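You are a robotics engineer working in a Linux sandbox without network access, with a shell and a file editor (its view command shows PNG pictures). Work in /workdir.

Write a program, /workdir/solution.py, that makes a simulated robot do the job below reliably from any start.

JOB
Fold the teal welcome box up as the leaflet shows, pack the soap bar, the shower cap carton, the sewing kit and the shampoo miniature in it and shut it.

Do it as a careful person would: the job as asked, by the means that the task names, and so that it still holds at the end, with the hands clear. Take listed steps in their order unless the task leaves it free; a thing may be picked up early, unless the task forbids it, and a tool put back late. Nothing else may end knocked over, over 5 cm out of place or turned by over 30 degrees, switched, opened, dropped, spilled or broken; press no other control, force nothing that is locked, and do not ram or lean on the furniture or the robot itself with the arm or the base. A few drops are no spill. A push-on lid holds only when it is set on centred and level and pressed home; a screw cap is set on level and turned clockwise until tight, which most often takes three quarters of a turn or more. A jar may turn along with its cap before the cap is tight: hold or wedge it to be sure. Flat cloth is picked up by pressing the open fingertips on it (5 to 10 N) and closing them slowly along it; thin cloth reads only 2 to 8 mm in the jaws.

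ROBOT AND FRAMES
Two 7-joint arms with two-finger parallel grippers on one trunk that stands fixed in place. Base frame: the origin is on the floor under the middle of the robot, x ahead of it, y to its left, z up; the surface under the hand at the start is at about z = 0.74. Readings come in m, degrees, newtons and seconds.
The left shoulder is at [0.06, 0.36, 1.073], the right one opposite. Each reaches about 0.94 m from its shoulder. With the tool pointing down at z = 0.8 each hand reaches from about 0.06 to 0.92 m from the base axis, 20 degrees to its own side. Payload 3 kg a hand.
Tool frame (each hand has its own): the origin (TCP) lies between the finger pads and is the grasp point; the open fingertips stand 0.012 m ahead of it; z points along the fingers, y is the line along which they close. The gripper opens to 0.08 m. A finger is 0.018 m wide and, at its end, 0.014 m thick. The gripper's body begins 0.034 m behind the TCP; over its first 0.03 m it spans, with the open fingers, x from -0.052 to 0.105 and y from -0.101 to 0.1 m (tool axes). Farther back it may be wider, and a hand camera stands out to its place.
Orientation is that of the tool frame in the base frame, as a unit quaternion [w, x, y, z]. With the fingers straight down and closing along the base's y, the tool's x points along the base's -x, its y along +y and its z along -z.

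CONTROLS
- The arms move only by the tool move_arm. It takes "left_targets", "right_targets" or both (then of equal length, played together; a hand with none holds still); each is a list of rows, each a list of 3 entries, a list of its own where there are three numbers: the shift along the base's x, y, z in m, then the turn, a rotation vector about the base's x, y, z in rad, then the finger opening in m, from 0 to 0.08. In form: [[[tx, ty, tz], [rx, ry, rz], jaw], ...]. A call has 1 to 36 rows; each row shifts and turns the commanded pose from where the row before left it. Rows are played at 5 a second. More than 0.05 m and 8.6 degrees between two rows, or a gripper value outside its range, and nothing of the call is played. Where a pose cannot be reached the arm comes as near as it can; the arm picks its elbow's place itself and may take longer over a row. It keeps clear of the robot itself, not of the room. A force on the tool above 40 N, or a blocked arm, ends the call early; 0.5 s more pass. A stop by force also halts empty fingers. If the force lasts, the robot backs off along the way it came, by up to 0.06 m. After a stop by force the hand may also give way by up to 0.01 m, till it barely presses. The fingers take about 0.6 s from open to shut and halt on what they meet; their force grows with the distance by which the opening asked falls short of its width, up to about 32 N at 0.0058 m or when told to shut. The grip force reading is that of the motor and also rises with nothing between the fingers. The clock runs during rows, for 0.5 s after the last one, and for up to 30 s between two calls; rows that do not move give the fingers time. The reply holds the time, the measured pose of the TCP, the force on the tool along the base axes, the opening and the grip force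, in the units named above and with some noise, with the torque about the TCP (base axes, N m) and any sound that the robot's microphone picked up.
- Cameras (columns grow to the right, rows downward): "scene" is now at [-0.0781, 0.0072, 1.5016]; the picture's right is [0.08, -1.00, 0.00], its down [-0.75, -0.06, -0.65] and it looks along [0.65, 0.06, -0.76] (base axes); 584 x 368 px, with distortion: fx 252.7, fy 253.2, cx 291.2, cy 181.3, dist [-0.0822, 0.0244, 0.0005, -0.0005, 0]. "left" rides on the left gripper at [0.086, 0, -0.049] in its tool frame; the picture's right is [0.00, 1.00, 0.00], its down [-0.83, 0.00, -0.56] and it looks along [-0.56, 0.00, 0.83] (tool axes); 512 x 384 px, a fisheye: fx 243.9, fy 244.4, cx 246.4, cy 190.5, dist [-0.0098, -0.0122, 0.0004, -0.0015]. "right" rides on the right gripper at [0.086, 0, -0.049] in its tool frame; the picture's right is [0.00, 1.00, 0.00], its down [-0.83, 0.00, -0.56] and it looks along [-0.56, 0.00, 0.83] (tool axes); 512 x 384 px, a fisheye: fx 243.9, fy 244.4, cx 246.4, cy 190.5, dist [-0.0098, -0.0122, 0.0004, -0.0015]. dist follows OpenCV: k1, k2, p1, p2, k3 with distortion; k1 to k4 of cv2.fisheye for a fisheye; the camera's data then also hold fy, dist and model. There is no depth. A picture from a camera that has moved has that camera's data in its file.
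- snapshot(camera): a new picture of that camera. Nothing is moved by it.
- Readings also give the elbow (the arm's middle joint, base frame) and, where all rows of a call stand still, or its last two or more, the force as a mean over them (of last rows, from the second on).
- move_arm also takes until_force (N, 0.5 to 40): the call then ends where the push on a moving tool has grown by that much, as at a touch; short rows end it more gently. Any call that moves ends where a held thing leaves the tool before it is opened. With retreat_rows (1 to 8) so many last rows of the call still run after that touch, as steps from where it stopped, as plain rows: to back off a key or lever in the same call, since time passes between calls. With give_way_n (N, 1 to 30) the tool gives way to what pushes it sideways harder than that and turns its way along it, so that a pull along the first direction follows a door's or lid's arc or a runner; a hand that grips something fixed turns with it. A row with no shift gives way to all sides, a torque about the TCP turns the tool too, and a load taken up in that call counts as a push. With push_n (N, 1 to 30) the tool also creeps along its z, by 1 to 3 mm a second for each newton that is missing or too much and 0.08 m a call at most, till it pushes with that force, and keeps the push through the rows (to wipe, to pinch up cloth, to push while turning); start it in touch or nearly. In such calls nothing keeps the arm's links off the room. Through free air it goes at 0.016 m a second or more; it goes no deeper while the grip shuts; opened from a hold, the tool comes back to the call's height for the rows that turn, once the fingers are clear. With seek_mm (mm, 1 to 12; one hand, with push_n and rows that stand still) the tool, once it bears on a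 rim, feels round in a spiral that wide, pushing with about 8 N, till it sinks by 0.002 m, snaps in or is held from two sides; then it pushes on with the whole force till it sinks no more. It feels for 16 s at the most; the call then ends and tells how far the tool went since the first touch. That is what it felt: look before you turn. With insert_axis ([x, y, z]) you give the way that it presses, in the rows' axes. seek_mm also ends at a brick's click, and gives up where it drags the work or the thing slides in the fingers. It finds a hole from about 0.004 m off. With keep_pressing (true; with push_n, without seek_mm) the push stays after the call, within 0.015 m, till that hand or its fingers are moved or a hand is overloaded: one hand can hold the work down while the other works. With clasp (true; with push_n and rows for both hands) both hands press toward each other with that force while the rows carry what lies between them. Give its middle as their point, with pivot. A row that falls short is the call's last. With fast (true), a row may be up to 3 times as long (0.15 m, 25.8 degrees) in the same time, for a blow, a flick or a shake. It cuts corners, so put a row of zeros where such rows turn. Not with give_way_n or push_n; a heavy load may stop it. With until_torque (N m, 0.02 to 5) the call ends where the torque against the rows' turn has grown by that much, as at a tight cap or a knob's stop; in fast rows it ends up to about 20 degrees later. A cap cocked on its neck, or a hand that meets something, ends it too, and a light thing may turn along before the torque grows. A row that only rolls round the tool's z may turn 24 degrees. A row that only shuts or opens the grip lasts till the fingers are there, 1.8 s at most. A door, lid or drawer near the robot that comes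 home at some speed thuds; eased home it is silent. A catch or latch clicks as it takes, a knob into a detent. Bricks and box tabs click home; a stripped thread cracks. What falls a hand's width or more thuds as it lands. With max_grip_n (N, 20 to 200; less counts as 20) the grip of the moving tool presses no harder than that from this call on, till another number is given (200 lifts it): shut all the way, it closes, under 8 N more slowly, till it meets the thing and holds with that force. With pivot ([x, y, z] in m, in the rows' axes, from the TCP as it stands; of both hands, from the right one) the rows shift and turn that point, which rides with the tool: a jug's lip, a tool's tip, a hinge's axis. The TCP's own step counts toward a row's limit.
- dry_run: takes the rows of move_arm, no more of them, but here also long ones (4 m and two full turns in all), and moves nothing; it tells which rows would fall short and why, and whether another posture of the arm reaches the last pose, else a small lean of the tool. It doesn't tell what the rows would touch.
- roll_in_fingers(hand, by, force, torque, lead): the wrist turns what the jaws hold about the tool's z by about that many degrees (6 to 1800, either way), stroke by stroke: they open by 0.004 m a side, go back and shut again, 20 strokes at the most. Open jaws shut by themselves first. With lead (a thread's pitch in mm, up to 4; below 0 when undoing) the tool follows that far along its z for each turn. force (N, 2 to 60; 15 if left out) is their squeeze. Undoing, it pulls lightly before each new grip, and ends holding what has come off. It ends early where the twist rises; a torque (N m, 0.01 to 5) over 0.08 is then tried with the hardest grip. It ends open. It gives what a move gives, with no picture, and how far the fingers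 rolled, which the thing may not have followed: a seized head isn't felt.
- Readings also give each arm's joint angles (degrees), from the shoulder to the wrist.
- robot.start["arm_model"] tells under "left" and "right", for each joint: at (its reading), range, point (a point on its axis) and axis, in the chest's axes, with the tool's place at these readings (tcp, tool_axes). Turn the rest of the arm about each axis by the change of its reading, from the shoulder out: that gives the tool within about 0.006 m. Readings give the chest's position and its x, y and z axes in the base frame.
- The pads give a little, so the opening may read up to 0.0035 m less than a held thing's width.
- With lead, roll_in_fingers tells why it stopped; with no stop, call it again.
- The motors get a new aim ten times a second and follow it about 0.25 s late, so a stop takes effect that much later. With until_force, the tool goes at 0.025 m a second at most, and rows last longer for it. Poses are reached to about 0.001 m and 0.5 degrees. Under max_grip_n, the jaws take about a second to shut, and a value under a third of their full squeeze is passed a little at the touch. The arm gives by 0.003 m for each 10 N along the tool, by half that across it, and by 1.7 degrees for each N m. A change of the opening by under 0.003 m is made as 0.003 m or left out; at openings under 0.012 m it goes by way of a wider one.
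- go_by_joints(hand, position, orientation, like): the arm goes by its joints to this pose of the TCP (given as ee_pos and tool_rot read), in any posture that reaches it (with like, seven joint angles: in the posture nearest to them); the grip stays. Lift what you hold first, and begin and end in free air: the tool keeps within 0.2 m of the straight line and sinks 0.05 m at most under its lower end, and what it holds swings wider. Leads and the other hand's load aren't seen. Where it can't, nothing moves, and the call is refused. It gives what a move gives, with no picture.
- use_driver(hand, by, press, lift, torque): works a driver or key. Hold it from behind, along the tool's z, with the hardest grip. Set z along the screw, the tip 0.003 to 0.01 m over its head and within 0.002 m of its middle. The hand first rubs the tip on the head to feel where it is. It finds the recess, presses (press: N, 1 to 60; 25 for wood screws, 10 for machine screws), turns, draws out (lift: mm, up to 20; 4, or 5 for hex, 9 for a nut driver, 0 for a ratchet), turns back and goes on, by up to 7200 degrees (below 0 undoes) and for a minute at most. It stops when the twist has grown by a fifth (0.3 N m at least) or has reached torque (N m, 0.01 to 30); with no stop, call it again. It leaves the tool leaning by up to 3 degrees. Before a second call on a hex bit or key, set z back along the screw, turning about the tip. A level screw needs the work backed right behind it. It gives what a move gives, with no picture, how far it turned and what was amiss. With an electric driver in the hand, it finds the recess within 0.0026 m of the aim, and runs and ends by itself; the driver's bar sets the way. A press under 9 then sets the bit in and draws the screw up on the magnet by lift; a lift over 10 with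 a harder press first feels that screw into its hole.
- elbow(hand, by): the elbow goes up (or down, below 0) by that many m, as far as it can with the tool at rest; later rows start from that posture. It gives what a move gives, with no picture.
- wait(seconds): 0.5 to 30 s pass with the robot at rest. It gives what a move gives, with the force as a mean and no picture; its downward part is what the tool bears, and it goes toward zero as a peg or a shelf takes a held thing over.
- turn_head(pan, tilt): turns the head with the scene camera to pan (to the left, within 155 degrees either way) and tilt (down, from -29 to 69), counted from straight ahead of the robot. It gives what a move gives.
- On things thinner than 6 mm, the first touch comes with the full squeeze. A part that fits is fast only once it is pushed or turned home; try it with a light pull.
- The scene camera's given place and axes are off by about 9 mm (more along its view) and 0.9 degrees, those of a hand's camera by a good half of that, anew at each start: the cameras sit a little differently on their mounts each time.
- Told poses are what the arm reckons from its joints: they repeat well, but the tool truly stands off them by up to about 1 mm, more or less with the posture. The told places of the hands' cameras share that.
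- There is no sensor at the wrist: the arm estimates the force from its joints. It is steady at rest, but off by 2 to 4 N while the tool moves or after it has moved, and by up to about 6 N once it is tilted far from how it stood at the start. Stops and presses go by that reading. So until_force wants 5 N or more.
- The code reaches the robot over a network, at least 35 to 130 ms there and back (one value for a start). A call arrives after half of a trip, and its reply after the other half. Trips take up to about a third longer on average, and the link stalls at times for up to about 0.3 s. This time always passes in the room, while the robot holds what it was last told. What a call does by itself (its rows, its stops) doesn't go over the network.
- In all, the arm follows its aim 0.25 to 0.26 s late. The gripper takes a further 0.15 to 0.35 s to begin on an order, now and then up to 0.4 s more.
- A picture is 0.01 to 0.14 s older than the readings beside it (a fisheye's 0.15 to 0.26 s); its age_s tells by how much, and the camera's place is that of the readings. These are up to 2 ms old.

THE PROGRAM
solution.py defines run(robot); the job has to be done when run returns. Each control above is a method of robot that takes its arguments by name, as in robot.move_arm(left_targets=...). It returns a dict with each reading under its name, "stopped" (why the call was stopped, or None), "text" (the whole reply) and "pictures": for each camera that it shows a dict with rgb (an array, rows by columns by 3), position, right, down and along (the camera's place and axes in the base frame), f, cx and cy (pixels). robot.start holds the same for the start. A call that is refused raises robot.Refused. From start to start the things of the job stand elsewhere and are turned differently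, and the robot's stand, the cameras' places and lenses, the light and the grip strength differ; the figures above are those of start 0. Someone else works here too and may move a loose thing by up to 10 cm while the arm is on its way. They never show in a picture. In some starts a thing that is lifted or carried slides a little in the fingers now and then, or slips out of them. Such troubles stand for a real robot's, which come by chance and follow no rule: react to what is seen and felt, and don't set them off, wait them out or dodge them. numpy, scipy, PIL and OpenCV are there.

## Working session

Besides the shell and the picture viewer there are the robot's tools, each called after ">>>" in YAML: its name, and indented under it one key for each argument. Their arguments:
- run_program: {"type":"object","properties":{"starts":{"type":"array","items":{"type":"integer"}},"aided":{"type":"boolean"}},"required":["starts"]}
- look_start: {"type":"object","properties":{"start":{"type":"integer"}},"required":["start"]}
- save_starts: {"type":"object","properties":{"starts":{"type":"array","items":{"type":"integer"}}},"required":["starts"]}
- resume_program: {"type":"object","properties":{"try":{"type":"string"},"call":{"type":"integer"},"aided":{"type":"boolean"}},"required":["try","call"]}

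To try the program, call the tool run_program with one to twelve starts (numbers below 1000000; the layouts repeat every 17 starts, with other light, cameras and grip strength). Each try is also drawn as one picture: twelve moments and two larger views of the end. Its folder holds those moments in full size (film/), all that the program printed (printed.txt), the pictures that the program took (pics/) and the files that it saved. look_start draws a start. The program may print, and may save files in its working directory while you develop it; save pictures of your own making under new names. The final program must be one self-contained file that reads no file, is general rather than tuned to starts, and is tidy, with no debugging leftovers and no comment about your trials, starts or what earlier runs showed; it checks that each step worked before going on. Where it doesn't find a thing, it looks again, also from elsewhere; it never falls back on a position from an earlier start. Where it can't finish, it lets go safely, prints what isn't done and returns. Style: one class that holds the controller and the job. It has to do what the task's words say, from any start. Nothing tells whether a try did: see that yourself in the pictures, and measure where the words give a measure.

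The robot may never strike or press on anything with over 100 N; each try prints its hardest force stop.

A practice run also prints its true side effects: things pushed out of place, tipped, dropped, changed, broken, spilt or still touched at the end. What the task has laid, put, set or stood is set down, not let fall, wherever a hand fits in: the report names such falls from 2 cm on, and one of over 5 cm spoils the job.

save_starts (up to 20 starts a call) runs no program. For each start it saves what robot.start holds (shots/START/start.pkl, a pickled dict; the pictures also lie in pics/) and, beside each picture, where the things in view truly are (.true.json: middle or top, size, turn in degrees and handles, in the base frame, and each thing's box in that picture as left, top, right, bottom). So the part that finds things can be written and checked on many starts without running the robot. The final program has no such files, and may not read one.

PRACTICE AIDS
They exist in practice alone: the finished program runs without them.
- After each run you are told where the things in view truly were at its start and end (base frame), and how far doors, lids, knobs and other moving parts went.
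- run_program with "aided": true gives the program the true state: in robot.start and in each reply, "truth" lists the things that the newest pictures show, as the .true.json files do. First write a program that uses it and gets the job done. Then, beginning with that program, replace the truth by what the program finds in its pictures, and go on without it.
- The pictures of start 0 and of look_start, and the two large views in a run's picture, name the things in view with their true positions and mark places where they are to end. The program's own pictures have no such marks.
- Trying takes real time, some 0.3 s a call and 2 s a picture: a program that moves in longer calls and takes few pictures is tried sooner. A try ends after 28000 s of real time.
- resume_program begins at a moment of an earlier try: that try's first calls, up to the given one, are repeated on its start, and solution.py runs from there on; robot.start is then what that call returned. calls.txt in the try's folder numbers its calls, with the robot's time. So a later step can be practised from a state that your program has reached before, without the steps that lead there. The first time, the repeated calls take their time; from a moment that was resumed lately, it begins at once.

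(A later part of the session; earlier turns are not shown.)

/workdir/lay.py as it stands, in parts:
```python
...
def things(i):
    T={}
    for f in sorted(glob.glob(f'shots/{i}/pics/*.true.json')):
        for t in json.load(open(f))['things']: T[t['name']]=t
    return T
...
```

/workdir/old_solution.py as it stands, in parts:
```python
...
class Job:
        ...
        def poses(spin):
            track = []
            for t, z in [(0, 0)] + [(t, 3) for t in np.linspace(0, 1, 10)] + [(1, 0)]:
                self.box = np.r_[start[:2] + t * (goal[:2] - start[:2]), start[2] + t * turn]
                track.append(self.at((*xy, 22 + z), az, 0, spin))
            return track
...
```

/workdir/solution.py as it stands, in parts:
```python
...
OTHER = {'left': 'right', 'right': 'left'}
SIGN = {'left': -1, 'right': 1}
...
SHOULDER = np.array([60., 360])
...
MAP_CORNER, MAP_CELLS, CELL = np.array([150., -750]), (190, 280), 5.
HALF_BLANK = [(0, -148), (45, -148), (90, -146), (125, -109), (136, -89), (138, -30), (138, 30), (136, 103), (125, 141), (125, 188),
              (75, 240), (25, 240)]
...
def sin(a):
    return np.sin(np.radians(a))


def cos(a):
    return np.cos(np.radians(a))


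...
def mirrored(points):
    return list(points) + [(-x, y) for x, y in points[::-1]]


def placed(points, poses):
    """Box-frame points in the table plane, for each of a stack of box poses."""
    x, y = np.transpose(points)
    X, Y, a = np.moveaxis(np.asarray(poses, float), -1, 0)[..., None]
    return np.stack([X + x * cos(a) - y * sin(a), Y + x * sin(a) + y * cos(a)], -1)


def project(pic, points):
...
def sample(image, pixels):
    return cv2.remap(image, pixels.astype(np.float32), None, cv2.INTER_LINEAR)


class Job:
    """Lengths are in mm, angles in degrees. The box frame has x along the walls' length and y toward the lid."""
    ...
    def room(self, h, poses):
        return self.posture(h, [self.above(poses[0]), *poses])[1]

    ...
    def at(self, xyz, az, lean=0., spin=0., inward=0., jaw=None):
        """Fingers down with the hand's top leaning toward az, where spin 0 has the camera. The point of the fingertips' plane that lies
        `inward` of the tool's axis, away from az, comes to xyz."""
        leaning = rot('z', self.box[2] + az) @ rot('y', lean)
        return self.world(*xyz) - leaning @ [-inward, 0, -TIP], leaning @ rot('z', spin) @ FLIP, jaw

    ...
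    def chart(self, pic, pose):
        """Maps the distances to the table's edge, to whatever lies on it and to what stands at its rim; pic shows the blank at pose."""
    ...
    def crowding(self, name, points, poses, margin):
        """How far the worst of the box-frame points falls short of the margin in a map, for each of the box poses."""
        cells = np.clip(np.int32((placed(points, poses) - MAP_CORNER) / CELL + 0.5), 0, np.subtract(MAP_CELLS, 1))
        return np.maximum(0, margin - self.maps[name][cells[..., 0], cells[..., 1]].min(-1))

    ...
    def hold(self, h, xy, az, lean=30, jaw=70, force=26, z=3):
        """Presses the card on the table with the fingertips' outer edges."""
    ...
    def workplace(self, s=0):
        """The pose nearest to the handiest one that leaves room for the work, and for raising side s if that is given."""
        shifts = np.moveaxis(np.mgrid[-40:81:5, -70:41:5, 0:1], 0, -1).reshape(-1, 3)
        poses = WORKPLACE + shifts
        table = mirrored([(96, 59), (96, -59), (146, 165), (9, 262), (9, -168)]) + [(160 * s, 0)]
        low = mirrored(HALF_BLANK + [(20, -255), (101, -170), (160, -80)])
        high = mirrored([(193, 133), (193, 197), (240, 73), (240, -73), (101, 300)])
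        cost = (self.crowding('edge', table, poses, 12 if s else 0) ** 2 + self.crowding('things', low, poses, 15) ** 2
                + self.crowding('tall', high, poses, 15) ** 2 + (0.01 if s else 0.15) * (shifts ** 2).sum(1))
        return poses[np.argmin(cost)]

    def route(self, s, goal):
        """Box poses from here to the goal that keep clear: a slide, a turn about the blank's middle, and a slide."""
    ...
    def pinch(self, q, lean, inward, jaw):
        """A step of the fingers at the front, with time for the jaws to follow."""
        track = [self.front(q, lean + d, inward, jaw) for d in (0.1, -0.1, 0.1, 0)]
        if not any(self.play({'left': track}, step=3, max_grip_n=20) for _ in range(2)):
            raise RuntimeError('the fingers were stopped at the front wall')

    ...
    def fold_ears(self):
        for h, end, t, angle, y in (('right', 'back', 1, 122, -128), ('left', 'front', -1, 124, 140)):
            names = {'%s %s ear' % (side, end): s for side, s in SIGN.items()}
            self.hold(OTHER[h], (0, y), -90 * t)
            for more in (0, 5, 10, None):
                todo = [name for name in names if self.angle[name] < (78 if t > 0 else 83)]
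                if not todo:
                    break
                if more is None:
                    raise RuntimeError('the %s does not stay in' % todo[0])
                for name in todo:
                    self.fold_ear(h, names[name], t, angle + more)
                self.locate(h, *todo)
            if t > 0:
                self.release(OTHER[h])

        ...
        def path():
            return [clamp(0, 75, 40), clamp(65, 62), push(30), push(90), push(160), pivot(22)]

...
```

View /workdir/runs/079_start25/film.png

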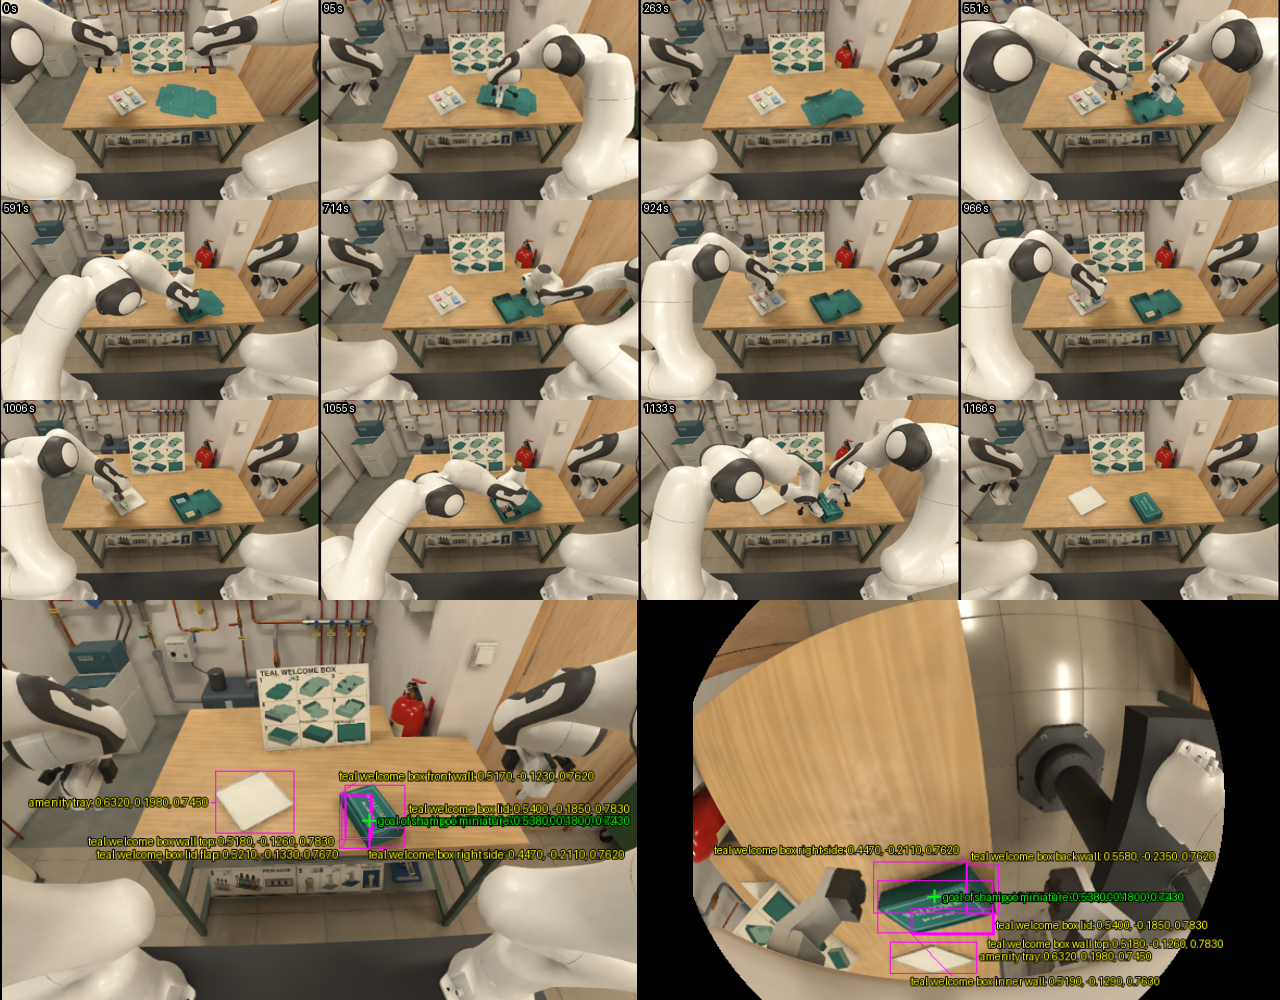

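```bash
cd /workdir; for s in 19 20 22 25 27; do echo "=== $s"; sed -n '/== roll_front/,/== raise_lid/p' runs/079_start$s/log.txt | grep -v 'lift [0-4]\|pinch 86\|pinch 92\|pinch 105\|unseen' | cut -c1-130; done
```

```text
=== 19
== roll_front #264
#288 locate IW,WT 10 10 8 8 6 14 12 9 8 | 530,-195,-159 WT=7
#316 locate IW,WT 10 8 7 5 3 3 2 6 | 531,-195,-159 WT=21
#343 lift 5 L [ -0.5 -62.8  75.2] F[ 0 -5  1] w40.1 g1 | 531,-196,-159 FW=50 WT=42 IW=9
#353 locate FW,WT,IW  | 531,-196,-159 FW=26 WT=23
#366 up L [  0.8 -48.   59.8] F[-1 -4  2] w12.3 g0 | 531,-196,-159 lfe=91 rfe=90 FW=91 WT=45 BW=2
#368 flat L [  1.1 -40.4  45.5] F[-1 -3  5] w12.3 g0 | 531,-196,-159 lfe=95 rfe=94 WT=77 IW=11 BW=-0
#376 pinch 120 L [  1.9 -44.7  29.5] F[1 0 7] w36.7 g0 | 531,-196,-159 WT=98 IW=15
#383 pinch 135 L [  1.4 -44.8  21. ] F[0 1 4] w33.4 g0 | 532,-199,-159 LS=90 lfe=90 rfe=90 IW=37
#385 pinch 142 L [  1.6 -44.3  16.4] F[0 2 4] w33.4 g1 | 532,-199,-159 IW=42
#392 shut L [  1.9 -56.    7.6] F[-1  2  4] w9.3 g21 | 531,-196,-159 FW=90 WT=72 IW=108
#397 again L [  1.2 -56.2  12.1] F[ 0  1 -1] w9.3 g20 | 531,-196,-159 
#399 push 6 L [  1.  -55.7  11.8] F[ 2 -3 10] w9.3 g19 | 531,-196,-159 
#401 push 5 L [  0.8 -54.8  11.4] F[ 3 -4 12] w9.7 g21 | 532,-197,-159 WT=77 IW=103
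   ! #402 heard: click, click
#403 push 4 L [  0.8 -54.8  11.1] F[ 2 -4 12] w10.6 g21 | 532,-198,-159 WT=80 IW=101
#409 locate FW,WT,IW  | 531,-195,-159 IW=99
== raise_lid_rim #411
=== 20
== roll_front #217
#241 locate IW,WT 8 7 6 6 14 13 11 9 7 | 492,-175,-160 WT=7
#269 locate IW,WT 8 7 5 4 3 3 2 5 | 492,-176,-160 WT=21
#296 lift 5 L [  0.1 -61.9  75. ] F[ 1 -4  5] w40.3 g1 | 492,-177,-160 FW=49 WT=45 IW=9
#305 locate FW,WT,IW  | 492,-177,-160 FW=26 WT=24 IW=1
#318 up L [  0.8 -46.7  60.1] F[ 1 -5  4] w12.4 g0 | 492,-177,-160 lfe=90 rfe=90 FW=91 WT=46 IW=9 BW=2
#320 flat L [  0.9 -40.4  46. ] F[ 1 -3  9] w12.4 g0 | 492,-177,-160 lfe=93 rfe=93 WT=78 BW=-0
#328 pinch 120 L [  1.1 -44.7  29.3] F[ 1 -1  8] w36.6 g0 | 492,-177,-160 lfe=89 rfe=89 FW=87 WT=99 IW=16
#335 pinch 135 L [  0.4 -44.2  21.5] F[0 2 6] w34.1 g1 | 494,-181,-160 LS=91 IW=37
#337 pinch 142 L [  0.8 -44.6  15.2] F[1 1 4] w33.5 g2 | 493,-177,-160 IW=42
   ! #338 stopped in row 4 (left hand): the held thing left the tool; the commanded pose is now the measured one
#345 shut L [ -0.3 -55.7   7.1] F[1 0 3] w9.3 g19 | 493,-177,-160 FW=90 IW=108
#350 again L [  0.  -55.8  12.1] F[0 1 0] w9.3 g21 | 493,-177,-160 WT=71
#352 push 6 L [ -0.4 -54.9  12. ] F[ 3 -3 13] w9.3 g21 | 494,-177,-160 
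#354 push 5 L [ -0.9 -54.1  11.5] F[ 1 -1 11] w9.6 g19 | 495,-178,-160 WT=76 IW=104
   ! #355 heard: click, click
#356 push 4 L [ -1.2 -54.1  11.2] F[ 0 -3 14] w10.9 g20 | 495,-179,-160 WT=80 IW=101
#362 locate FW,WT,IW  | 494,-176,-160 IW=99
== raise_lid_rim #364
=== 22
== roll_front #254
#280 locate IW,WT 10 9 9 9 8 7 6 10 9 | 551,-211,-160 WT=7
#305 locate IW,WT 3 1 5 5 4 3 3 6 | 551,-211,-160 WT=21
#332 lift 5 L [ -0.1 -62.7  75.7] F[ 0 -4  2] w40.4 g1 | 551,-212,-160 FW=51 WT=40 IW=9
#342 locate FW,WT,IW  | 551,-212,-160 FW=27 WT=21
#356 up L [ -0.1 -47.4  59.3] F[-1 -4  4] w12.0 g0 | 552,-212,-160 lfe=90 rfe=90 FW=91 WT=47 BW=2
#358 flat L [ -0.4 -40.2  46.2] F[-1 -4  4] w12.0 g0 | 552,-212,-160 RS=88 WT=77 IW=11 BW=-0
#366 pinch 120 L [ -0.4 -43.9  30.6] F[ 1 -1  7] w36.8 g1 | 552,-212,-160 lfe=92 rfe=92 FW=86 IW=20
#373 pinch 135 L [ -0.4 -44.4  22.6] F[-1 -1  6] w33.6 g2 | 552,-212,-160 LS=91 WT=93 IW=38
#375 pinch 142 L [ -0.4 -44.4  15.9] F[ 1 -2  4] w34.4 g3 | 552,-212,-160 FW=87 IW=48
   ! #376 stopped in row 4 (left hand): the held thing left the tool; the commanded pose is now the measured one
#383 shut L [ -0.4 -55.8   5.9] F[ 1  1 -1] w9.2 g20 | 552,-212,-160 lfe=90 rfe=90 FW=90 WT=72 IW=108
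#388 again L [ -0.2 -55.4  12.6] F[ 0  1 -1] w9.2 g20 | 552,-212,-160 
#390 push 6 L [ -0.4 -54.8  12.5] F[1 0 9] w9.2 g20 | 552,-213,-160 
#392 push 5 L [ -0.7 -54.5  12.1] F[ 1 -3 10] w9.6 g20 | 552,-213,-160 WT=75 IW=105
   ! #393 heard: click, click
#394 push 4 L [ -0.8 -54.2  11.6] F[ 1 -4 12] w10.8 g20 | 553,-214,-160 WT=80 IW=101
#400 locate FW,WT,IW  | 551,-211,-160 
== raise_lid_rim #402
=== 25
== roll_front #212
#236 locate IW,WT 8 8 7 6 15 14 12 10 8 | 542,-194,-160 WT=7
#264 locate IW,WT 8 7 5 5 3 2 6 5 | 542,-194,-160 WT=21
#291 lift 5 L [ -0.6 -62.9  75.2] F[-1 -3  4] w40.3 g0 | 543,-194,-160 FW=48 WT=45 IW=9
#301 locate FW,WT,IW  | 543,-195,-160 FW=25 WT=24
#315 up L [ -0.  -47.9  58.9] F[ 0 -5  5] w12.6 g0 | 543,-195,-160 lfe=93 rfe=91 FW=91 WT=47
#317 flat L [ -0.2 -40.1  45.9] F[-1 -4  6] w12.2 g0 | 543,-195,-160 lfe=98 rfe=96 WT=77 IW=11
#325 pinch 120 L [ -0.1 -44.3  28.6] F[0 1 7] w36.7 g0 | 543,-195,-160 FW=89 WT=98 IW=17
#332 pinch 135 L [ -0.2 -44.6  22.6] F[0 0 8] w33.3 g1 | 543,-194,-160 LS=90 FW=91 IW=28
#334 pinch 142 L [ -0.2 -44.1  16.3] F[0 0 6] w33.8 g2 | 543,-194,-160 IW=38
#341 shut L [  0.3 -55.4   6.4] F[-1  1  4] w9.4 g21 | 543,-195,-160 WT=71 IW=109
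#346 again L [ -0.4 -56.1  11.4] F[-1  0 -1] w9.4 g22 | 542,-194,-160 
#348 push 6 L [ -0.4 -55.   11.4] F[ 1 -4 10] w9.4 g23 | 543,-195,-160 
#350 push 5 L [ -0.9 -54.9  11.2] F[ 2 -3 11] w9.5 g20 | 543,-196,-160 WT=76 IW=105
   ! #351 heard: click, click
#352 push 4 L [ -1.3 -53.9  10.5] F[ 0 -2 12] w10.5 g22 | 544,-197,-160 WT=80 IW=101
#358 locate FW,WT,IW  | 542,-195,-160 IW=99
== raise_lid_rim #360
=== 27
== roll_front #251
#275 locate IW,WT 6 6 5 14 12 10 9 7 6 | 540,-191,-160 WT=7
#303 locate IW,WT 8 6 6 4 4 3 6 5 | 540,-191,-160 WT=20
#331 lift 5 L [  0.2 -65.8  74.8] F[ 0 -1 -1] w40.5 g1 | 540,-192,-160 FW=48 WT=40 IW=9
#341 locate FW,WT,IW  | 540,-192,-160 FW=25 WT=22
#354 up L [ -0.  -48.4  58.6] F[-1 -3  1] w12.1 g0 | 540,-192,-160 lfe=90 rfe=90 FW=91 WT=46 BW=2
#356 flat L [ -0.1 -40.2  45.9] F[ 0 -1  6] w12.2 g0 | 540,-192,-160 WT=78 IW=10 BW=-0
#364 pinch 120 L [ -0.1 -44.7  29.2] F[1 0 6] w37.1 g2 | 540,-192,-160 lfe=91 rfe=92 FW=84 WT=90 IW=29
   ! #370 stopped in row 5 (left hand): the held thing left the tool; the commanded pose is now the measured one
#372 pinch 135 L [ -0.6 -44.9  21.9] F[0 2 5] w33.0 g3 | 540,-191,-160 LS=91 lfe=89 rfe=89 FW=88 WT=98 IW=33
#374 pinch 142 L [ -0.2 -45.3  15.7] F[0 0 5] w33.2 g3 | 540,-191,-160 IW=42
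   ! #375 stopped in row 6 (left hand): the held thing left the tool; the commanded pose is now the measured one
   ! #377 stopped in row 4 (left hand): the held thing left the tool; the commanded pose is now the measured one
#383 shut L [  0.3 -56.6   5. ] F[-2  1  0] w9.4 g16 | 540,-191,-160 FW=90 WT=72 IW=108
#388 again L [  0.3 -56.   12.1] F[1 2 0] w9.4 g17 | 540,-192,-160 
#390 push 6 L [ -0.1 -55.   11.9] F[ 3 -1 10] w9.4 g16 | 541,-192,-160 
#392 push 5 L [ -0.2 -55.2  11.5] F[ 1 -3 11] w9.7 g18 | 541,-193,-160 WT=77 IW=103
   ! #393 heard: click, click
#394 push 4 L [ -0.4 -55.   11.3] F[ 1 -3 13] w10.9 g18 | 541,-193,-160 WT=80 IW=101
#400 locate FW,WT,IW  | 540,-191,-159 IW=99
== raise_lid_rim #402
```

```bash
cd /workdir; for s in 19 20 25 27; do echo "=== $s"; sed -n '/== shut/,$p' runs/079_start$s/log.txt | cut -c1-190; done; for s in 17 19 20 21 22 25 27; do echo "=== $s"; grep -h '!\|posture\|stopped\|slipped' runs/079_start$s/log.txt | cut -c1-130; done
```

```text
=== 19
== shut #718
   posture #720 ['shut', 'hold'] left [  36.   30.   13.  113.  108.   11. -130.] room 11 [  38.   30.   12.  113.  108.   12. -129.]
#738 over L [ -0.5 -48.6  49.8] F[ 0  1 17] w50.0 g0 R [ 0.  44.  51.3] F[-1  1  4] w51.9 g1 | 532,-166,-161 lbe=90 rbe=90 WT=86 IW=93 BW=91 LID=56
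#745 tucked L [ -0.3 -47.1  61.4] F[ 1 -5  0] w50.0 g0 R [-0.3 43.3 44.8] F[0 6 1] w52.1 g2 | 532,-166,-161 BW=84 LID=74 FLAP=101
#747 down L [ -1.5 -49.6  56.4] F[ 1 -8  0] w50.0 g0 R [-0.4 42.  41.5] F[ 0 10  4] w51.9 g2 | 533,-167,-161 BW=85 LID=81 FLAP=91
#751 lid R [-0.4 37.5 38.5] F[1 1 4] w51.9 g1 | 531,-163,-160 LID=87
#753 off R [-0.3 41.8 53. ] F[0 0 0] w51.7 g0 | 531,-163,-161 
#763 pressed L [ -0.  -50.2  44. ] F[ 1 -2 10] w69.9 g0 | 531,-164,-161 BW=87 LID=93 FLAP=86
#769 locate BW,LID  | 531,-164,-161 
end #771 1311.9 real 1772
=== 20
== shut #630
   posture #632 ['shut', 'hold'] left [ -1.  42.  50. 132.   9. -20. -51.] room 8 [ -1.  42.  48. 132.   6. -20. -48.]
#649 over L [  0.2 -50.3  51. ] F[ 2 -1 16] w49.6 g0 R [ 0.1 43.9 50.9] F[3 1 4] w52.7 g1 | 492,-164,-161 lbe=90 rbe=90 BW=91 LID=57
#656 tucked L [ -0.3 -46.4  61.1] F[ 1 -9  5] w49.6 g0 R [-0.2 43.3 44.9] F[1 7 2] w52.7 g1 | 493,-165,-161 BW=84 LID=74 FLAP=103
#658 down L [ -0.3 -49.   55.7] F[  1 -11   6] w49.6 g0 R [-0.5 42.4 41.7] F[ 2 10  4] w53.0 g2 | 494,-167,-161 BW=85 LID=82 FLAP=91
#662 lid R [-0.3 37.8 38.9] F[0 3 3] w52.4 g0 | 492,-163,-161 LID=87
#664 off R [ 0.1 42.1 53. ] F[-2  0 -2] w52.4 g0 | 492,-163,-161 
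#673 pressed L [  0.2 -50.   45. ] F[ 2 -2 11] w69.8 g0 | 493,-164,-161 BW=87 LID=93 FLAP=86
#679 locate BW,LID  | 493,-164,-161 WT=81
end #681 1199.8 real 1676
=== 25
== shut #640
#660 over L [  0.  -49.5  50.9] F[ 1 -2 19] w49.6 g0 R [-0.1 45.  51.4] F[ 1 -1  4] w52.5 g0 | 538,-180,-160 lbe=90 rbe=90 WT=81 IW=98 BW=91 LID=57
#667 tucked L [ -1.5 -46.9  61.2] F[-1 -7  3] w49.6 g0 R [ 0.3 43.9 44.7] F[0 3 2] w52.5 g1 | 538,-181,-160 BW=84 LID=74 FLAP=100
#669 down L [ -1.5 -49.1  56.5] F[ 0 -7  3] w49.6 g0 R [-0.4 42.8 41.2] F[1 6 5] w52.9 g2 | 539,-182,-160 BW=86 LID=82 FLAP=91
#673 lid R [ 0.2 37.1 37.7] F[2 0 5] w52.5 g1 | 537,-177,-160 LID=88 FLAP=90
#675 off R [ 0.1 42.9 53.1] F[ 0 -3 -2] w52.4 g0 | 537,-177,-160 
#684 pressed L [ -0.  -49.9  45.2] F[ 0 -1  9] w69.5 g0 | 537,-178,-160 BW=87 LID=93 FLAP=86
#690 locate BW,LID  | 537,-178,-160 
end #692 1165.6 real 1641
=== 27
== shut #684
#704 over L [ -0.3 -47.8  50.1] F[ 1  2 17] w50.2 g0 R [ 0.7 43.8 51.3] F[ 2 -2  3] w52.4 g1 | 528,-159,-163 lbe=90 rbe=90 WT=89 IW=90 BW=91 LID=57
#711 tucked L [ -0.6 -47.6  61.7] F[ 0 -5  0] w50.0 g0 R [ 0.2 44.1 44.5] F[0 2 2] w52.5 g1 | 528,-159,-162 BW=84 LID=74 FLAP=98
#713 down L [ -1.  -48.7  56.4] F[ 1 -6  0] w50.0 g0 R [ 0.5 42.5 41.4] F[3 6 3] w52.7 g2 | 528,-161,-163 BW=86 LID=82 FLAP=91
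#717 lid R [ 0.1 37.2 38.2] F[ 2 -1  5] w52.2 g0 | 527,-156,-162 LID=88 FLAP=90
#719 off R [ 0.6 42.5 52.9] F[-1 -2 -1] w52.0 g0 | 527,-156,-162 
#729 pressed L [ -0.6 -49.2  44.1] F[1 0 9] w70.0 g0 | 527,-156,-163 BW=87 LID=93 lw=96 FLAP=86
#735 locate BW,LID  | 527,-157,-163 
end #737 1267.2 real 1775
=== 17
   ! #70 stopped in row 9 (right hand): the force on the tool passed its limit at 40 N (the readings are from after the stop); the
right side: the right hand was stopped
   ! #82 stopped in row 7 (right hand): the force on the tool passed its limit at 40 N (the readings are from after the stop); the
right side: the right hand was stopped
   posture #221 ['fold_ears', 'fold_ear'] right [ -3.  -7.  12. 167.   7.  12.  -8.] room 7 [ -4.  -7.  13. 167.   8.  12.  -9.]
   ! #378 stopped in row 6 (left hand): the held thing left the tool; the commanded pose is now the measured one
   ! #379 stopped in row 3 (left hand): the held thing left the tool; the commanded pose is now the measured one
RuntimeError('the fingers were stopped at the front wall') [('<module>', 2), ('roll_front', 633), ('lock_front', 555), ('pinch', 5
=== 19
   ! #103 stopped in row 11 (right hand): the force on the tool passed its limit at 40 N (the readings are from after the stop); t
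right side: the right hand was stopped
   posture #226 ['fold_ears', 'fold_ear'] right [ -3.  -6.  12. 166.   7.  12.  -9.] room 8 [ -3.  -6.  12. 166.   7.  12.  -8.]
   ! #402 heard: click, click
right lid wing: the edge slipped off the pad
lid flap: the edge slipped off the pad
   posture #720 ['shut', 'hold'] left [  36.   30.   13.  113.  108.   11. -130.] room 11 [  38.   30.   12.  113.  108.   12. -12
=== 20
   posture #10 ['survey', 'calibrate', 'view'] right [ 14. -25.  12. 166.   8.  39. -72.] room 8 [ 15. -25.  10. 166.   6.  39. -7
   posture #13 ['survey', 'calibrate', 'view'] right [ 11. -16.  12. 166.   6.  30.   6.] room 8 [  9. -16.  13. 166.   7.  30.   
   posture #36 ['set_panel', 'locate', 'view'] right [ 19. -13.  11. 163.   5.  30.  26.] room 11 [ 19. -14.  12. 163.   6.  30.  
   ! #56 stopped in row 4 (right hand): the force on the tool passed its limit at 40 N (the readings are from after the stop); the
right side: the right hand was stopped
   posture #58 ['set_panel', 'locate', 'view'] right [ 19. -14.  11. 164.   5.  30.  26.] room 10 [ 18. -14.  12. 164.   6.  30.  
   posture #72 ['set_panel', 'locate', 'view'] right [ 17. -15.  11. 165.   6.  30.  23.] room 9 [ 16. -16.  12. 165.   6.  30.  2
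   posture #179 ['fold_ears', 'fold_ear'] right [  2. -12.  13. 172.  10.  11.  -4.] room 2 [  2. -12.  14. 172.  12.  11.  -6.]
   ! #338 stopped in row 4 (left hand): the held thing left the tool; the commanded pose is now the measured one
   ! #355 heard: click, click
lid flap: the edge slipped off the pad
   posture #632 ['shut', 'hold'] left [ -1.  42.  50. 132.   9. -20. -51.] room 8 [ -1.  42.  48. 132.   6. -20. -48.]
=== 21
   posture #42 ['set_panel', 'fold_panel'] right [  4.  18.  10. 127.  -5.  35. 102.] room 0 [  6.  18.   8. 128.  -4.  35. 101.]
   posture #66 ['set_panel', 'fold_panel'] right [  4.  18.  10. 127.  -5.  35. 101.] room 1 [  5.  18.   8. 127.  -4.  35. 101.]
   posture #89 ['set_panel', 'fold_panel'] right [ 14.  14.  -1. 141.  -8.  12. -75.] room 6 [ 13.  14.   0. 140.  -9.  12. -74.]
   ! #121 stopped in row 3 (right hand): the force on the tool passed its limit at 40 N (the readings are from after the stop); th
right side: the right hand was stopped
   posture #229 ['fold_ears', 'fold_ear'] right [ -2.  -5.  11. 165.   5.  12.  -5.] room 9 [ -2.  -5.  12. 164.   5.  12.  -6.]
=== 22
right side: the edge slipped off the pad
   posture #40 ['set_panel', 'fold_panel'] right [ -1.  31.  -0. 106.   0.  44.  99.] room 5 [  0.  31.  -1. 106.   1.  44.  98.]
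left side: the edge slipped off the pad
   posture #139 ['set_panel', 'fold_panel'] right [  7.  26.  10. 115.  -7.  40.  91.] room 7 [  8.  26.   9. 115.  -6.  40.  91.]
   posture #164 ['set_panel', 'fold_panel'] right [  7.  21.   9. 130.  -7.  16.  90.] room 12 [  9.  20.   8. 130.  -5.  16.  90.
   posture #216 ['fold_ears', 'fold_ear'] right [ -5.  -4.  11. 163.   6.  13. -10.] room 11 [-12.  -4.  19. 163.   8.  13. -11.]
   ! #376 stopped in row 4 (left hand): the held thing left the tool; the commanded pose is now the measured one
   ! #393 heard: click, click
lid flap: the edge slipped off the pad
   ! #665 left hand out of reach, approached as far as the arm can: row 5 (row 5: the arm is stretched; short by 0.007 m and 0.0 d
shampoo miniature: the left hand was stopped
shampoo miniature: the left hand was stopped
shampoo miniature: the left hand was stopped
shampoo miniature: the left hand was stopped
=== 25
right side: the edge slipped off the pad
   ! #55 stopped in row 5 (right hand): the force on the tool passed its limit at 40 N (the readings are from after the stop); the
right side: the right hand was stopped
left side: the edge slipped off the pad
   posture #108 ['set_panel', 'fold_panel'] right [  9.  28.  10. 112.  -7.  42.  94.] room -0 [ 10.  28.   9. 112.  -6.  42.  93.
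   posture #174 ['fold_ears', 'fold_ear'] right [ -2.  -5.  11. 164.   5.  12.  -6.] room 10 [ -2.  -5.  10. 164.   5.  12.  -6.]
   ! #351 heard: click, click
   ! #426 stopped in row 2 (right hand): the force on the tool passed its limit at 40 N (the readings are from after the stop); th
right lid wing: the right hand was stopped
lid flap: the edge slipped off the pad
=== 27
right side: the edge slipped off the pad
left side: the edge slipped off the pad
   ! #152 stopped in row 4 (left hand): the force on the tool passed its limit at 40 N (the readings are from after the stop); the
left side: the left hand was stopped
   posture #213 ['fold_ears', 'fold_ear'] right [ -2.  -5.  11. 165.   5.  12.  -6.] room 9 [ -2.  -5.  12. 165.   6.  12.  -6.]
   ! #370 stopped in row 5 (left hand): the held thing left the tool; the commanded pose is now the measured one
   ! #375 stopped in row 6 (left hand): the held thing left the tool; the commanded pose is now the measured one
   ! #377 stopped in row 4 (left hand): the held thing left the tool; the commanded pose is now the measured one
   ! #393 heard: click, click
left lid wing: the edge slipped off the pad
lid flap: the edge slipped off the pad
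```

```bash
cd /workdir; cat /tmp/maps.py; python - <<'E'
import pickle,glob,collections
for d in sorted(glob.glob('runs/07[5-9]*')):
    try: f=open(d+'/looks.pkl','rb')
    except: continue
    c=collections.Counter()
    while True:
        try: c[pickle.load(f)['kind']]+=1
        except EOFError: break
    print(d,dict(c))
E
du -sh runs; df -h /workdir | tail -1
```

```text
import sys; sys.path.insert(0,'/workdir')
import pickle,numpy as np,cv2,lay
from solution import *
tiles=[]
for i in range(17):
    class R: start=pickle.load(open(f'shots/{i}/start.pkl','rb'))
    j=Job(R); pic=dict(R.start['pictures']['scene']); pic.update(origin=np.array(pic['position'])*1000,axes=np.transpose([pic['right'],pic['down'],pic['along']]))
    b=lay.things(i)['teal welcome box']; j.box=np.array([b['centre'][0]*1000,b['centre'][1]*1000,b['yaw']])
    j.chart(pic,j.box)
    grid=MAP_CORNER+CELL*np.moveaxis(np.indices(MAP_CELLS),0,-1)
    im=sample(pic['rgb'],project(pic,np.dstack([grid,np.full(MAP_CELLS,741.)])))[:,:,::-1].copy()
    im[abs(j.maps['edge'])<6]=(255,0,0); im[abs(j.maps['things'])<6]=(0,255,0); im[abs(j.maps['tall'])<6]=(0,0,255)
    g=j.workplace(); r=j.route(1,j.workplace(-1))
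    def poly(p,c): cv2.polylines(im,[np.int32((placed(mirrored(HALF_BLANK),p)-MAP_CORNER)[:,::-1]/CELL+.5)],True,c,1)
    for p in r[4:17:4]: poly(p,(255,255,255))
    poly(g,(0,255,255)); print(i,g[:2],j.workplace(1)[:2],j.workplace(-1)[:2],'turn %.0f'%(r[-1,2]-r[0,2]),r[10,:2].round())
    im=cv2.resize(im[::-1,::-1],None,fx=1.3,fy=1.3); cv2.putText(im,str(i),(3,14),0,0.5,(0,255,255),1); tiles.append(im)
tiles+=[tiles[0]*0]*3
cv2.imwrite('/tmp/a.png',np.vstack([np.hstack(tiles[k:k+4]) for k in range(0,20,4)]))
runs/075_start13 {'find': 1, 'cal': 3, 'locate': 10}
runs/075_start9 {'find': 1, 'cal': 6, 'locate': 9}
runs/076_start1 {'find': 1, 'cal': 6, 'locate': 11}
runs/076_start13 {'find': 1, 'cal': 6, 'locate': 11}
runs/076_start16 {'find': 1, 'cal': 6, 'locate': 13}
runs/076_start3 {'find': 1, 'cal': 6, 'locate': 12}
runs/076_start6 {'find': 1, 'cal': 6, 'locate': 11}
runs/076_start9 {'find': 1, 'cal': 6, 'locate': 11}
runs/077_start1 {'find': 1, 'cal': 6, 'locate': 15}
runs/077_start12 {'find': 1, 'cal': 6, 'locate': 13}
runs/077_start16 {'find': 1, 'cal': 6, 'locate': 17}
runs/077_start6 {'find': 1, 'cal': 6, 'locate': 16}
runs/077_start9 {'find': 1, 'cal': 6, 'locate': 21, 'item': 2}
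runs/078_start14 {'find': 1, 'locate': 2}
runs/078_start21 {'find': 1, 'locate': 2}
runs/078_start26 {'find': 1, 'locate': 3}
runs/078_start4 {'find': 1, 'locate': 2}
runs/078_start43 {'find': 1, 'locate': 3}
runs/078_start7 {'find': 1, 'locate': 8}
runs/079_start17 {'find': 1, 'cal': 6, 'locate': 15}
runs/079_start19 {'find': 1, 'cal': 6, 'locate': 26, 'item': 12}
runs/079_start20 {'find': 1, 'cal': 6, 'locate': 22, 'item': 13}
runs/079_start21 {'find': 1, 'cal': 6, 'locate': 16}
runs/079_start22 {'find': 1, 'cal': 6, 'locate': 22, 'item': 18}
runs/079_start24 {'find': 1, 'cal': 6, 'locate': 12}
runs/079_start25 {'find': 1, 'cal': 6, 'locate': 23, 'item': 12}
runs/079_start27 {'find': 1, 'cal': 6, 'locate': 25, 'item': 12}
1.6G	runs
/dev/vda        252G  3.0G   79G   4% /
```

View /workdir/runs/079_start24/film.png

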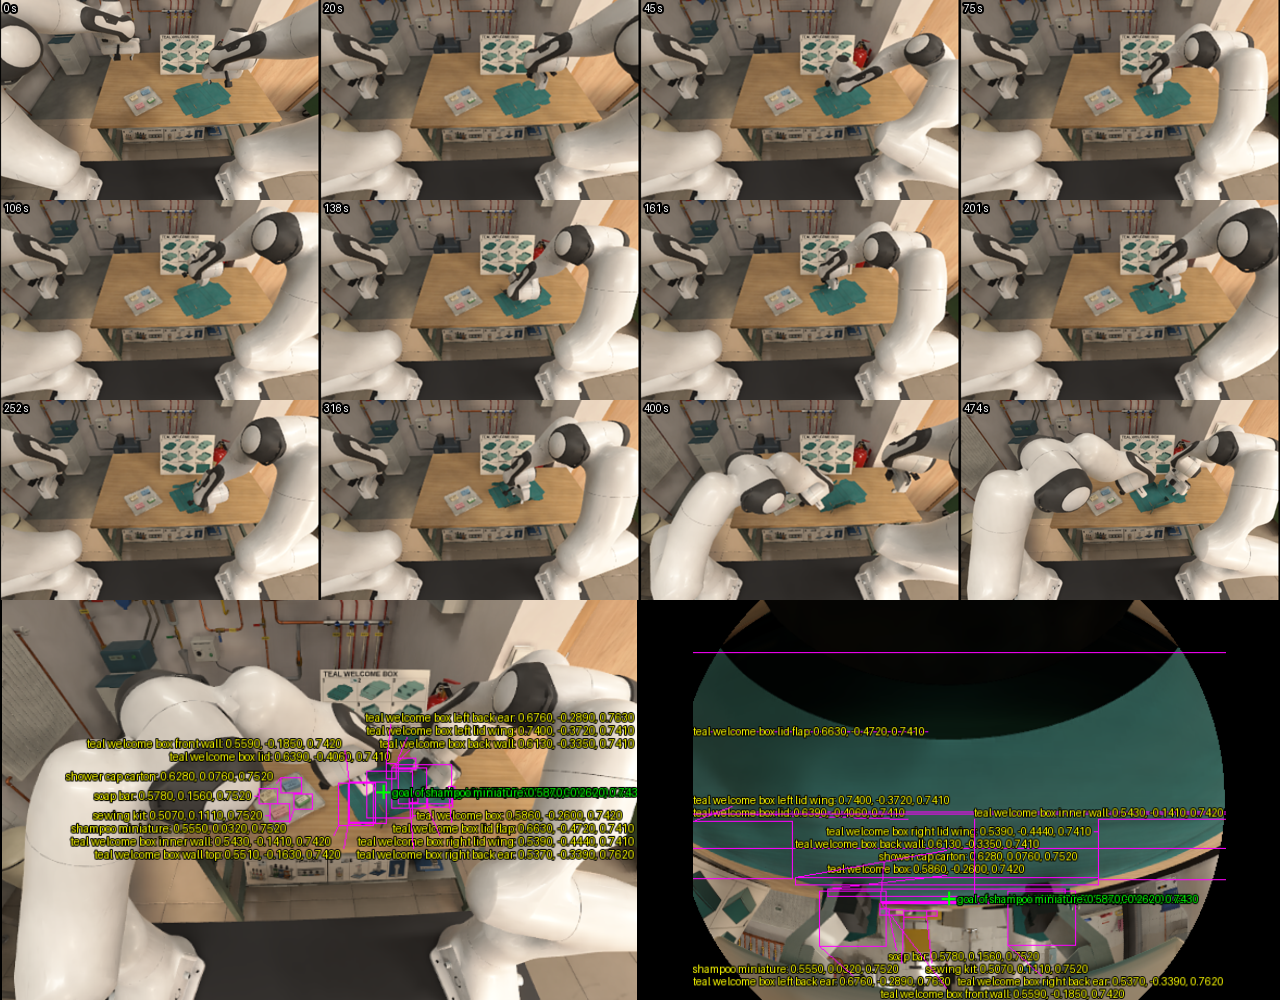

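```bash
cd /workdir; cat > /tmp/reach.py <<'E'
import sys; sys.path.insert(0,'/workdir')
import pickle,numpy as np
from solution import *
class R: start=pickle.load(open('shots/7/start.pkl','rb'))
j=Job(R)
def ear(s,t):
    def pose(a,z):
        face=np.clip(a+25,-10,120); az=np.degrees(np.arctan2(t*sin(face),s*cos(face)))
        return j.at((s*(97.5-40*sin(a)),t*(56+40*cos(a)),z),az,np.interp(a,[0,90],[8,15]),0,0,0)
    return [pose(a,9) for a in np.linspace(-65,124,6)]
for yaw in (190,200,210):
  print('yaw',yaw,' cols x=',list(range(480,621,20)))
  for y in range(-150,-291,-20):
    row=[]
    for x in range(480,621,20):
        j.box=np.array([x,y,yaw],float)
        L=min(j.room('left',ear(-1,-1)),j.room('left',ear(1,-1)),j.room('left',[j.at((0,-59,45),-90,0)]),max(j.room('left',[j.at((0,-44,5),-90,-12,s,0)]) for s in(90,-90)))
        Rr=min(j.room('right',ear(-1,1)),j.room('right',ear(1,1)))
        row.append('%4.0f/%-4.0f'%(max(L,-99),max(Rr,-99)))
    print(y,' '.join(row))
E
python /tmp/reach.py
```

```text
yaw 190  cols x= [480, 500, 520, 540, 560, 580, 600, 620]
-150   23/6      23/4      24/6      25/9      26/12     23/16    -17/19    -99/20  
-170   23/5      23/7      25/4      26/8      26/11     10/15    -99/18    -99/20  
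-190   24/4      25/6      25/4      26/7      18/10    -59/14    -99/17    -99/20  
-210   25/4      25/6      25/3      22/6     -16/10    -99/13    -99/17    -99/19  
-230   25/-2     26/6      25/2       4/6     -99/9     -99/13    -99/16    -99/19  
-250   26/-2     27/6      11/2     -99/6     -99/9     -99/13    -99/16    -99/19  
-270   27/-0     14/6     -83/2     -99/5     -99/9     -99/12    -99/16    -99/19  
-290   15/3     -55/6     -99/2     -99/6     -99/9     -99/13    -99/16    -99/19  
yaw 200  cols x= [480, 500, 520, 540, 560, 580, 600, 620]
-150   22/7      23/4      23/7      24/11     25/14     26/18     26/20     17/20  
-170   23/6      23/3      24/7      24/10     26/13     26/17     24/19    -40/20  
-190   23/6      24/3      25/6      25/9      25/13     27/16     13/19    -99/20  
-210   23/6      25/2      25/6      26/9      26/13     20/16    -55/19    -99/20  
-230   24/5      26/2      26/5      27/9      24/12    -34/16    -99/19    -99/20  
-250   24/5      26/2      27/6      27/9       9/12    -99/16    -99/19    -99/20  
-270   24/6      26/2      27/6      14/9     -95/13    -99/16    -99/19    -99/20  
-290   24/6      23/3      10/6     -60/10    -99/13    -99/16    -99/19    -99/20  
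yaw 210  cols x= [480, 500, 520, 540, 560, 580, 600, 620]
-150   14/4      16/7      18/10     20/14     22/17     24/19     26/20     27/20  
-170   14/3      16/7      18/10     20/13     22/17     24/19     26/20     27/21  
-190   14/3      16/6      18/10     20/13     22/17     24/19     26/20     23/21  
-210   14/3      16/6      18/9      20/13     22/16     24/19     23/20      3/21  
-230   14/3      16/6      18/10     20/13     22/16     22/19      1/20    -99/21  
-250   15/3      16/6      18/10     20/13     19/17     -0/19    -99/20    -99/20  
-270   15/4      17/7      18/10     16/14    -23/17    -99/20    -99/21    -99/18  
-290   15/4      17/8       9/11    -63/14    -99/18    -99/20    -99/21    -99/17  
```

```bash
cd /workdir; python - <<'E'
s=open('solution.py').read()
s=s.replace("""        low = mirrored(HALF_BLANK + [(20, -255), (101, -170), (160, -80)])
        high = mirrored([(193, 133), (193, 197), (240, 73), (240, -73), (101, 300)])
        cost = (self.crowding('edge', table, poses, 12 if s else 0) ** 2 + self.crowding('things', low, poses, 15) ** 2
                + self.crowding('tall', high, poses, 15) ** 2 + (0.01 if s else 0.15) * (shifts ** 2).sum(1))
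""","""        low = mirrored(HALF_BLANK + [(20, -180), (160, -80)])
        high = mirrored([(193, 133), (193, 197), (240, 73), (240, -73), (101, 300)])
        stretch = np.maximum(0, np.linalg.norm(poses[:, :2] - SHOULDER, axis=1) - 760) * (not s)
        cost = (self.crowding('edge', table, poses, 12 if s else 0) ** 2 + self.crowding('things', low, poses, 12) ** 2
                + self.crowding('tall', high, poses, 15) ** 2 + 4 * stretch ** 2 + (0.01 if s else 0.15) * (shifts ** 2).sum(1))
""")
s=s.replace("""        for h, end, t, angle, y in (('right', 'back', 1, 122, -128), ('left', 'front', -1, 124, 140)):
            names = {'%s %s ear' % (side, end): s for side, s in SIGN.items()}
            self.hold(OTHER[h], (0, y), -90 * t)
""","""        for h, end, t, angle, y, lean in (('right', 'back', 1, 122, -128, 15), ('left', 'front', -1, 124, 140, 30)):
            names = {'%s %s ear' % (side, end): s for side, s in SIGN.items()}
            self.hold(OTHER[h], (0, y), -90 * t, lean)
""")
s=s.replace("for _ in range(2)):\n            raise RuntimeError('the fingers were stopped","for _ in range(6)):\n            raise RuntimeError('the fingers were stopped")
open('solution.py','w').write(s)
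E
cat > data.py <<'E'
import pickle,glob,os,numpy as np
def looks(d):
    out=[]
    with open(d+'/looks.pkl','rb') as f:
        while True:
            try: out.append(pickle.load(f))
            except EOFError: return out
def first(d):
    with open(d+'/looks.pkl','rb') as f: return pickle.load(f)
def runs(pat='runs/0[7-9]*'): return [d for d in sorted(glob.glob(pat)) if os.path.exists(d+'/looks.pkl')]
def number(d): return int(d.split('start')[-1])
E
cat > /tmp/maps.py <<'E'
import sys; sys.path.insert(0,'/workdir')
import pickle,numpy as np,cv2,lay,data
from solution import *
tiles=[]; D={data.number(d)%17:d for d in data.runs()}
for i in range(17):
    class R: start=pickle.load(open(f'shots/{i}/start.pkl','rb'))
    j=Job(R); pic=dict(R.start['pictures']['scene']); pic.update(origin=np.array(pic['position'])*1000,axes=np.transpose([pic['right'],pic['down'],pic['along']]))
    if i in D: pic=data.first(D[i])['pic']
    b=lay.things(i)['teal welcome box']; j.box=np.array([b['centre'][0]*1000,b['centre'][1]*1000,b['yaw']])
    j.chart(pic,j.box)
    grid=MAP_CORNER+CELL*np.moveaxis(np.indices(MAP_CELLS),0,-1)
    im=sample(pic['rgb'],project(pic,np.dstack([grid,np.full(MAP_CELLS,741.)])))[:,:,::-1].copy()
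    im[abs(j.maps['edge'])<6]=(255,0,0); im[abs(j.maps['things'])<6]=(0,255,0); im[abs(j.maps['tall'])<6]=(0,0,255)
    g=j.workplace(); r=j.route(1,j.workplace(-1))
    def poly(p,c): cv2.polylines(im,[np.int32((placed(mirrored(HALF_BLANK),p)-MAP_CORNER)[:,::-1]/CELL+.5)],True,c,1)
    poly(g,(0,255,255)); print(i,g[:2],j.workplace(1)[:2],j.workplace(-1)[:2],'turn %.0f'%(r[-1,2]-r[0,2]),r[10,:2].round())
    im=cv2.resize(im[::-1,::-1][25:,40:],None,fx=1.5,fy=1.5); cv2.putText(im,str(i),(3,14),0,0.5,(0,255,255),1); tiles.append(im)
tiles+=[tiles[0]*0]*3
cv2.imwrite('/tmp/a.png',np.vstack([np.hstack(tiles[k:k+4]) for k in range(0,20,4)]))
E
python /tmp/maps.py
```

```text
0 [ 530. -200.] [ 525. -200.] [ 525. -200.] turn 51 [ 545. -197.]
1 [ 540. -190.] [ 580. -190.] [ 545. -190.] turn 179 [ 603. -217.]
2 [ 540. -190.] [ 550. -190.] [ 540. -190.] turn -28 [ 530. -195.]
3 [ 500. -170.] [ 500. -170.] [ 500. -170.] turn 111 [ 482. -176.]
4 [ 540. -190.] [ 545. -190.] [ 540. -190.] turn 15 [ 546. -188.]
5 [ 540. -195.] [ 565. -190.] [ 545. -195.] turn -151 [ 546. -272.]
6 [ 535. -210.] [ 540. -225.] [ 535. -220.] turn -13 [ 560. -282.]
7 [ 575. -205.] [ 585. -260.] [ 585. -260.] turn -1 [ 585. -260.]
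8 [ 540. -190.] [ 585. -190.] [ 550. -190.] turn 35 [ 563. -187.]
9 [ 540. -190.] [ 580. -190.] [ 540. -190.] turn 1 [ 540. -190.]
10 [ 540. -190.] [ 580. -190.] [ 540. -190.] turn -74 [ 518. -208.]
11 [ 530. -195.] [ 530. -195.] [ 530. -195.] turn -50 [ 514. -145.]
12 [ 540. -190.] [ 540. -190.] [ 540. -190.] turn -118 [ 511. -224.]
13 [ 525. -200.] [ 525. -200.] [ 525. -200.] turn -129 [ 496. -298.]
14 [ 540. -190.] [ 540. -190.] [ 540. -190.] turn -14 [ 535. -192.]
15 [ 505. -160.] [ 500. -260.] [ 500. -260.] turn -72 [ 418. -307.]
16 [ 500. -190.] [ 500. -190.] [ 500. -190.] turn -9 [ 437. -281.]
```

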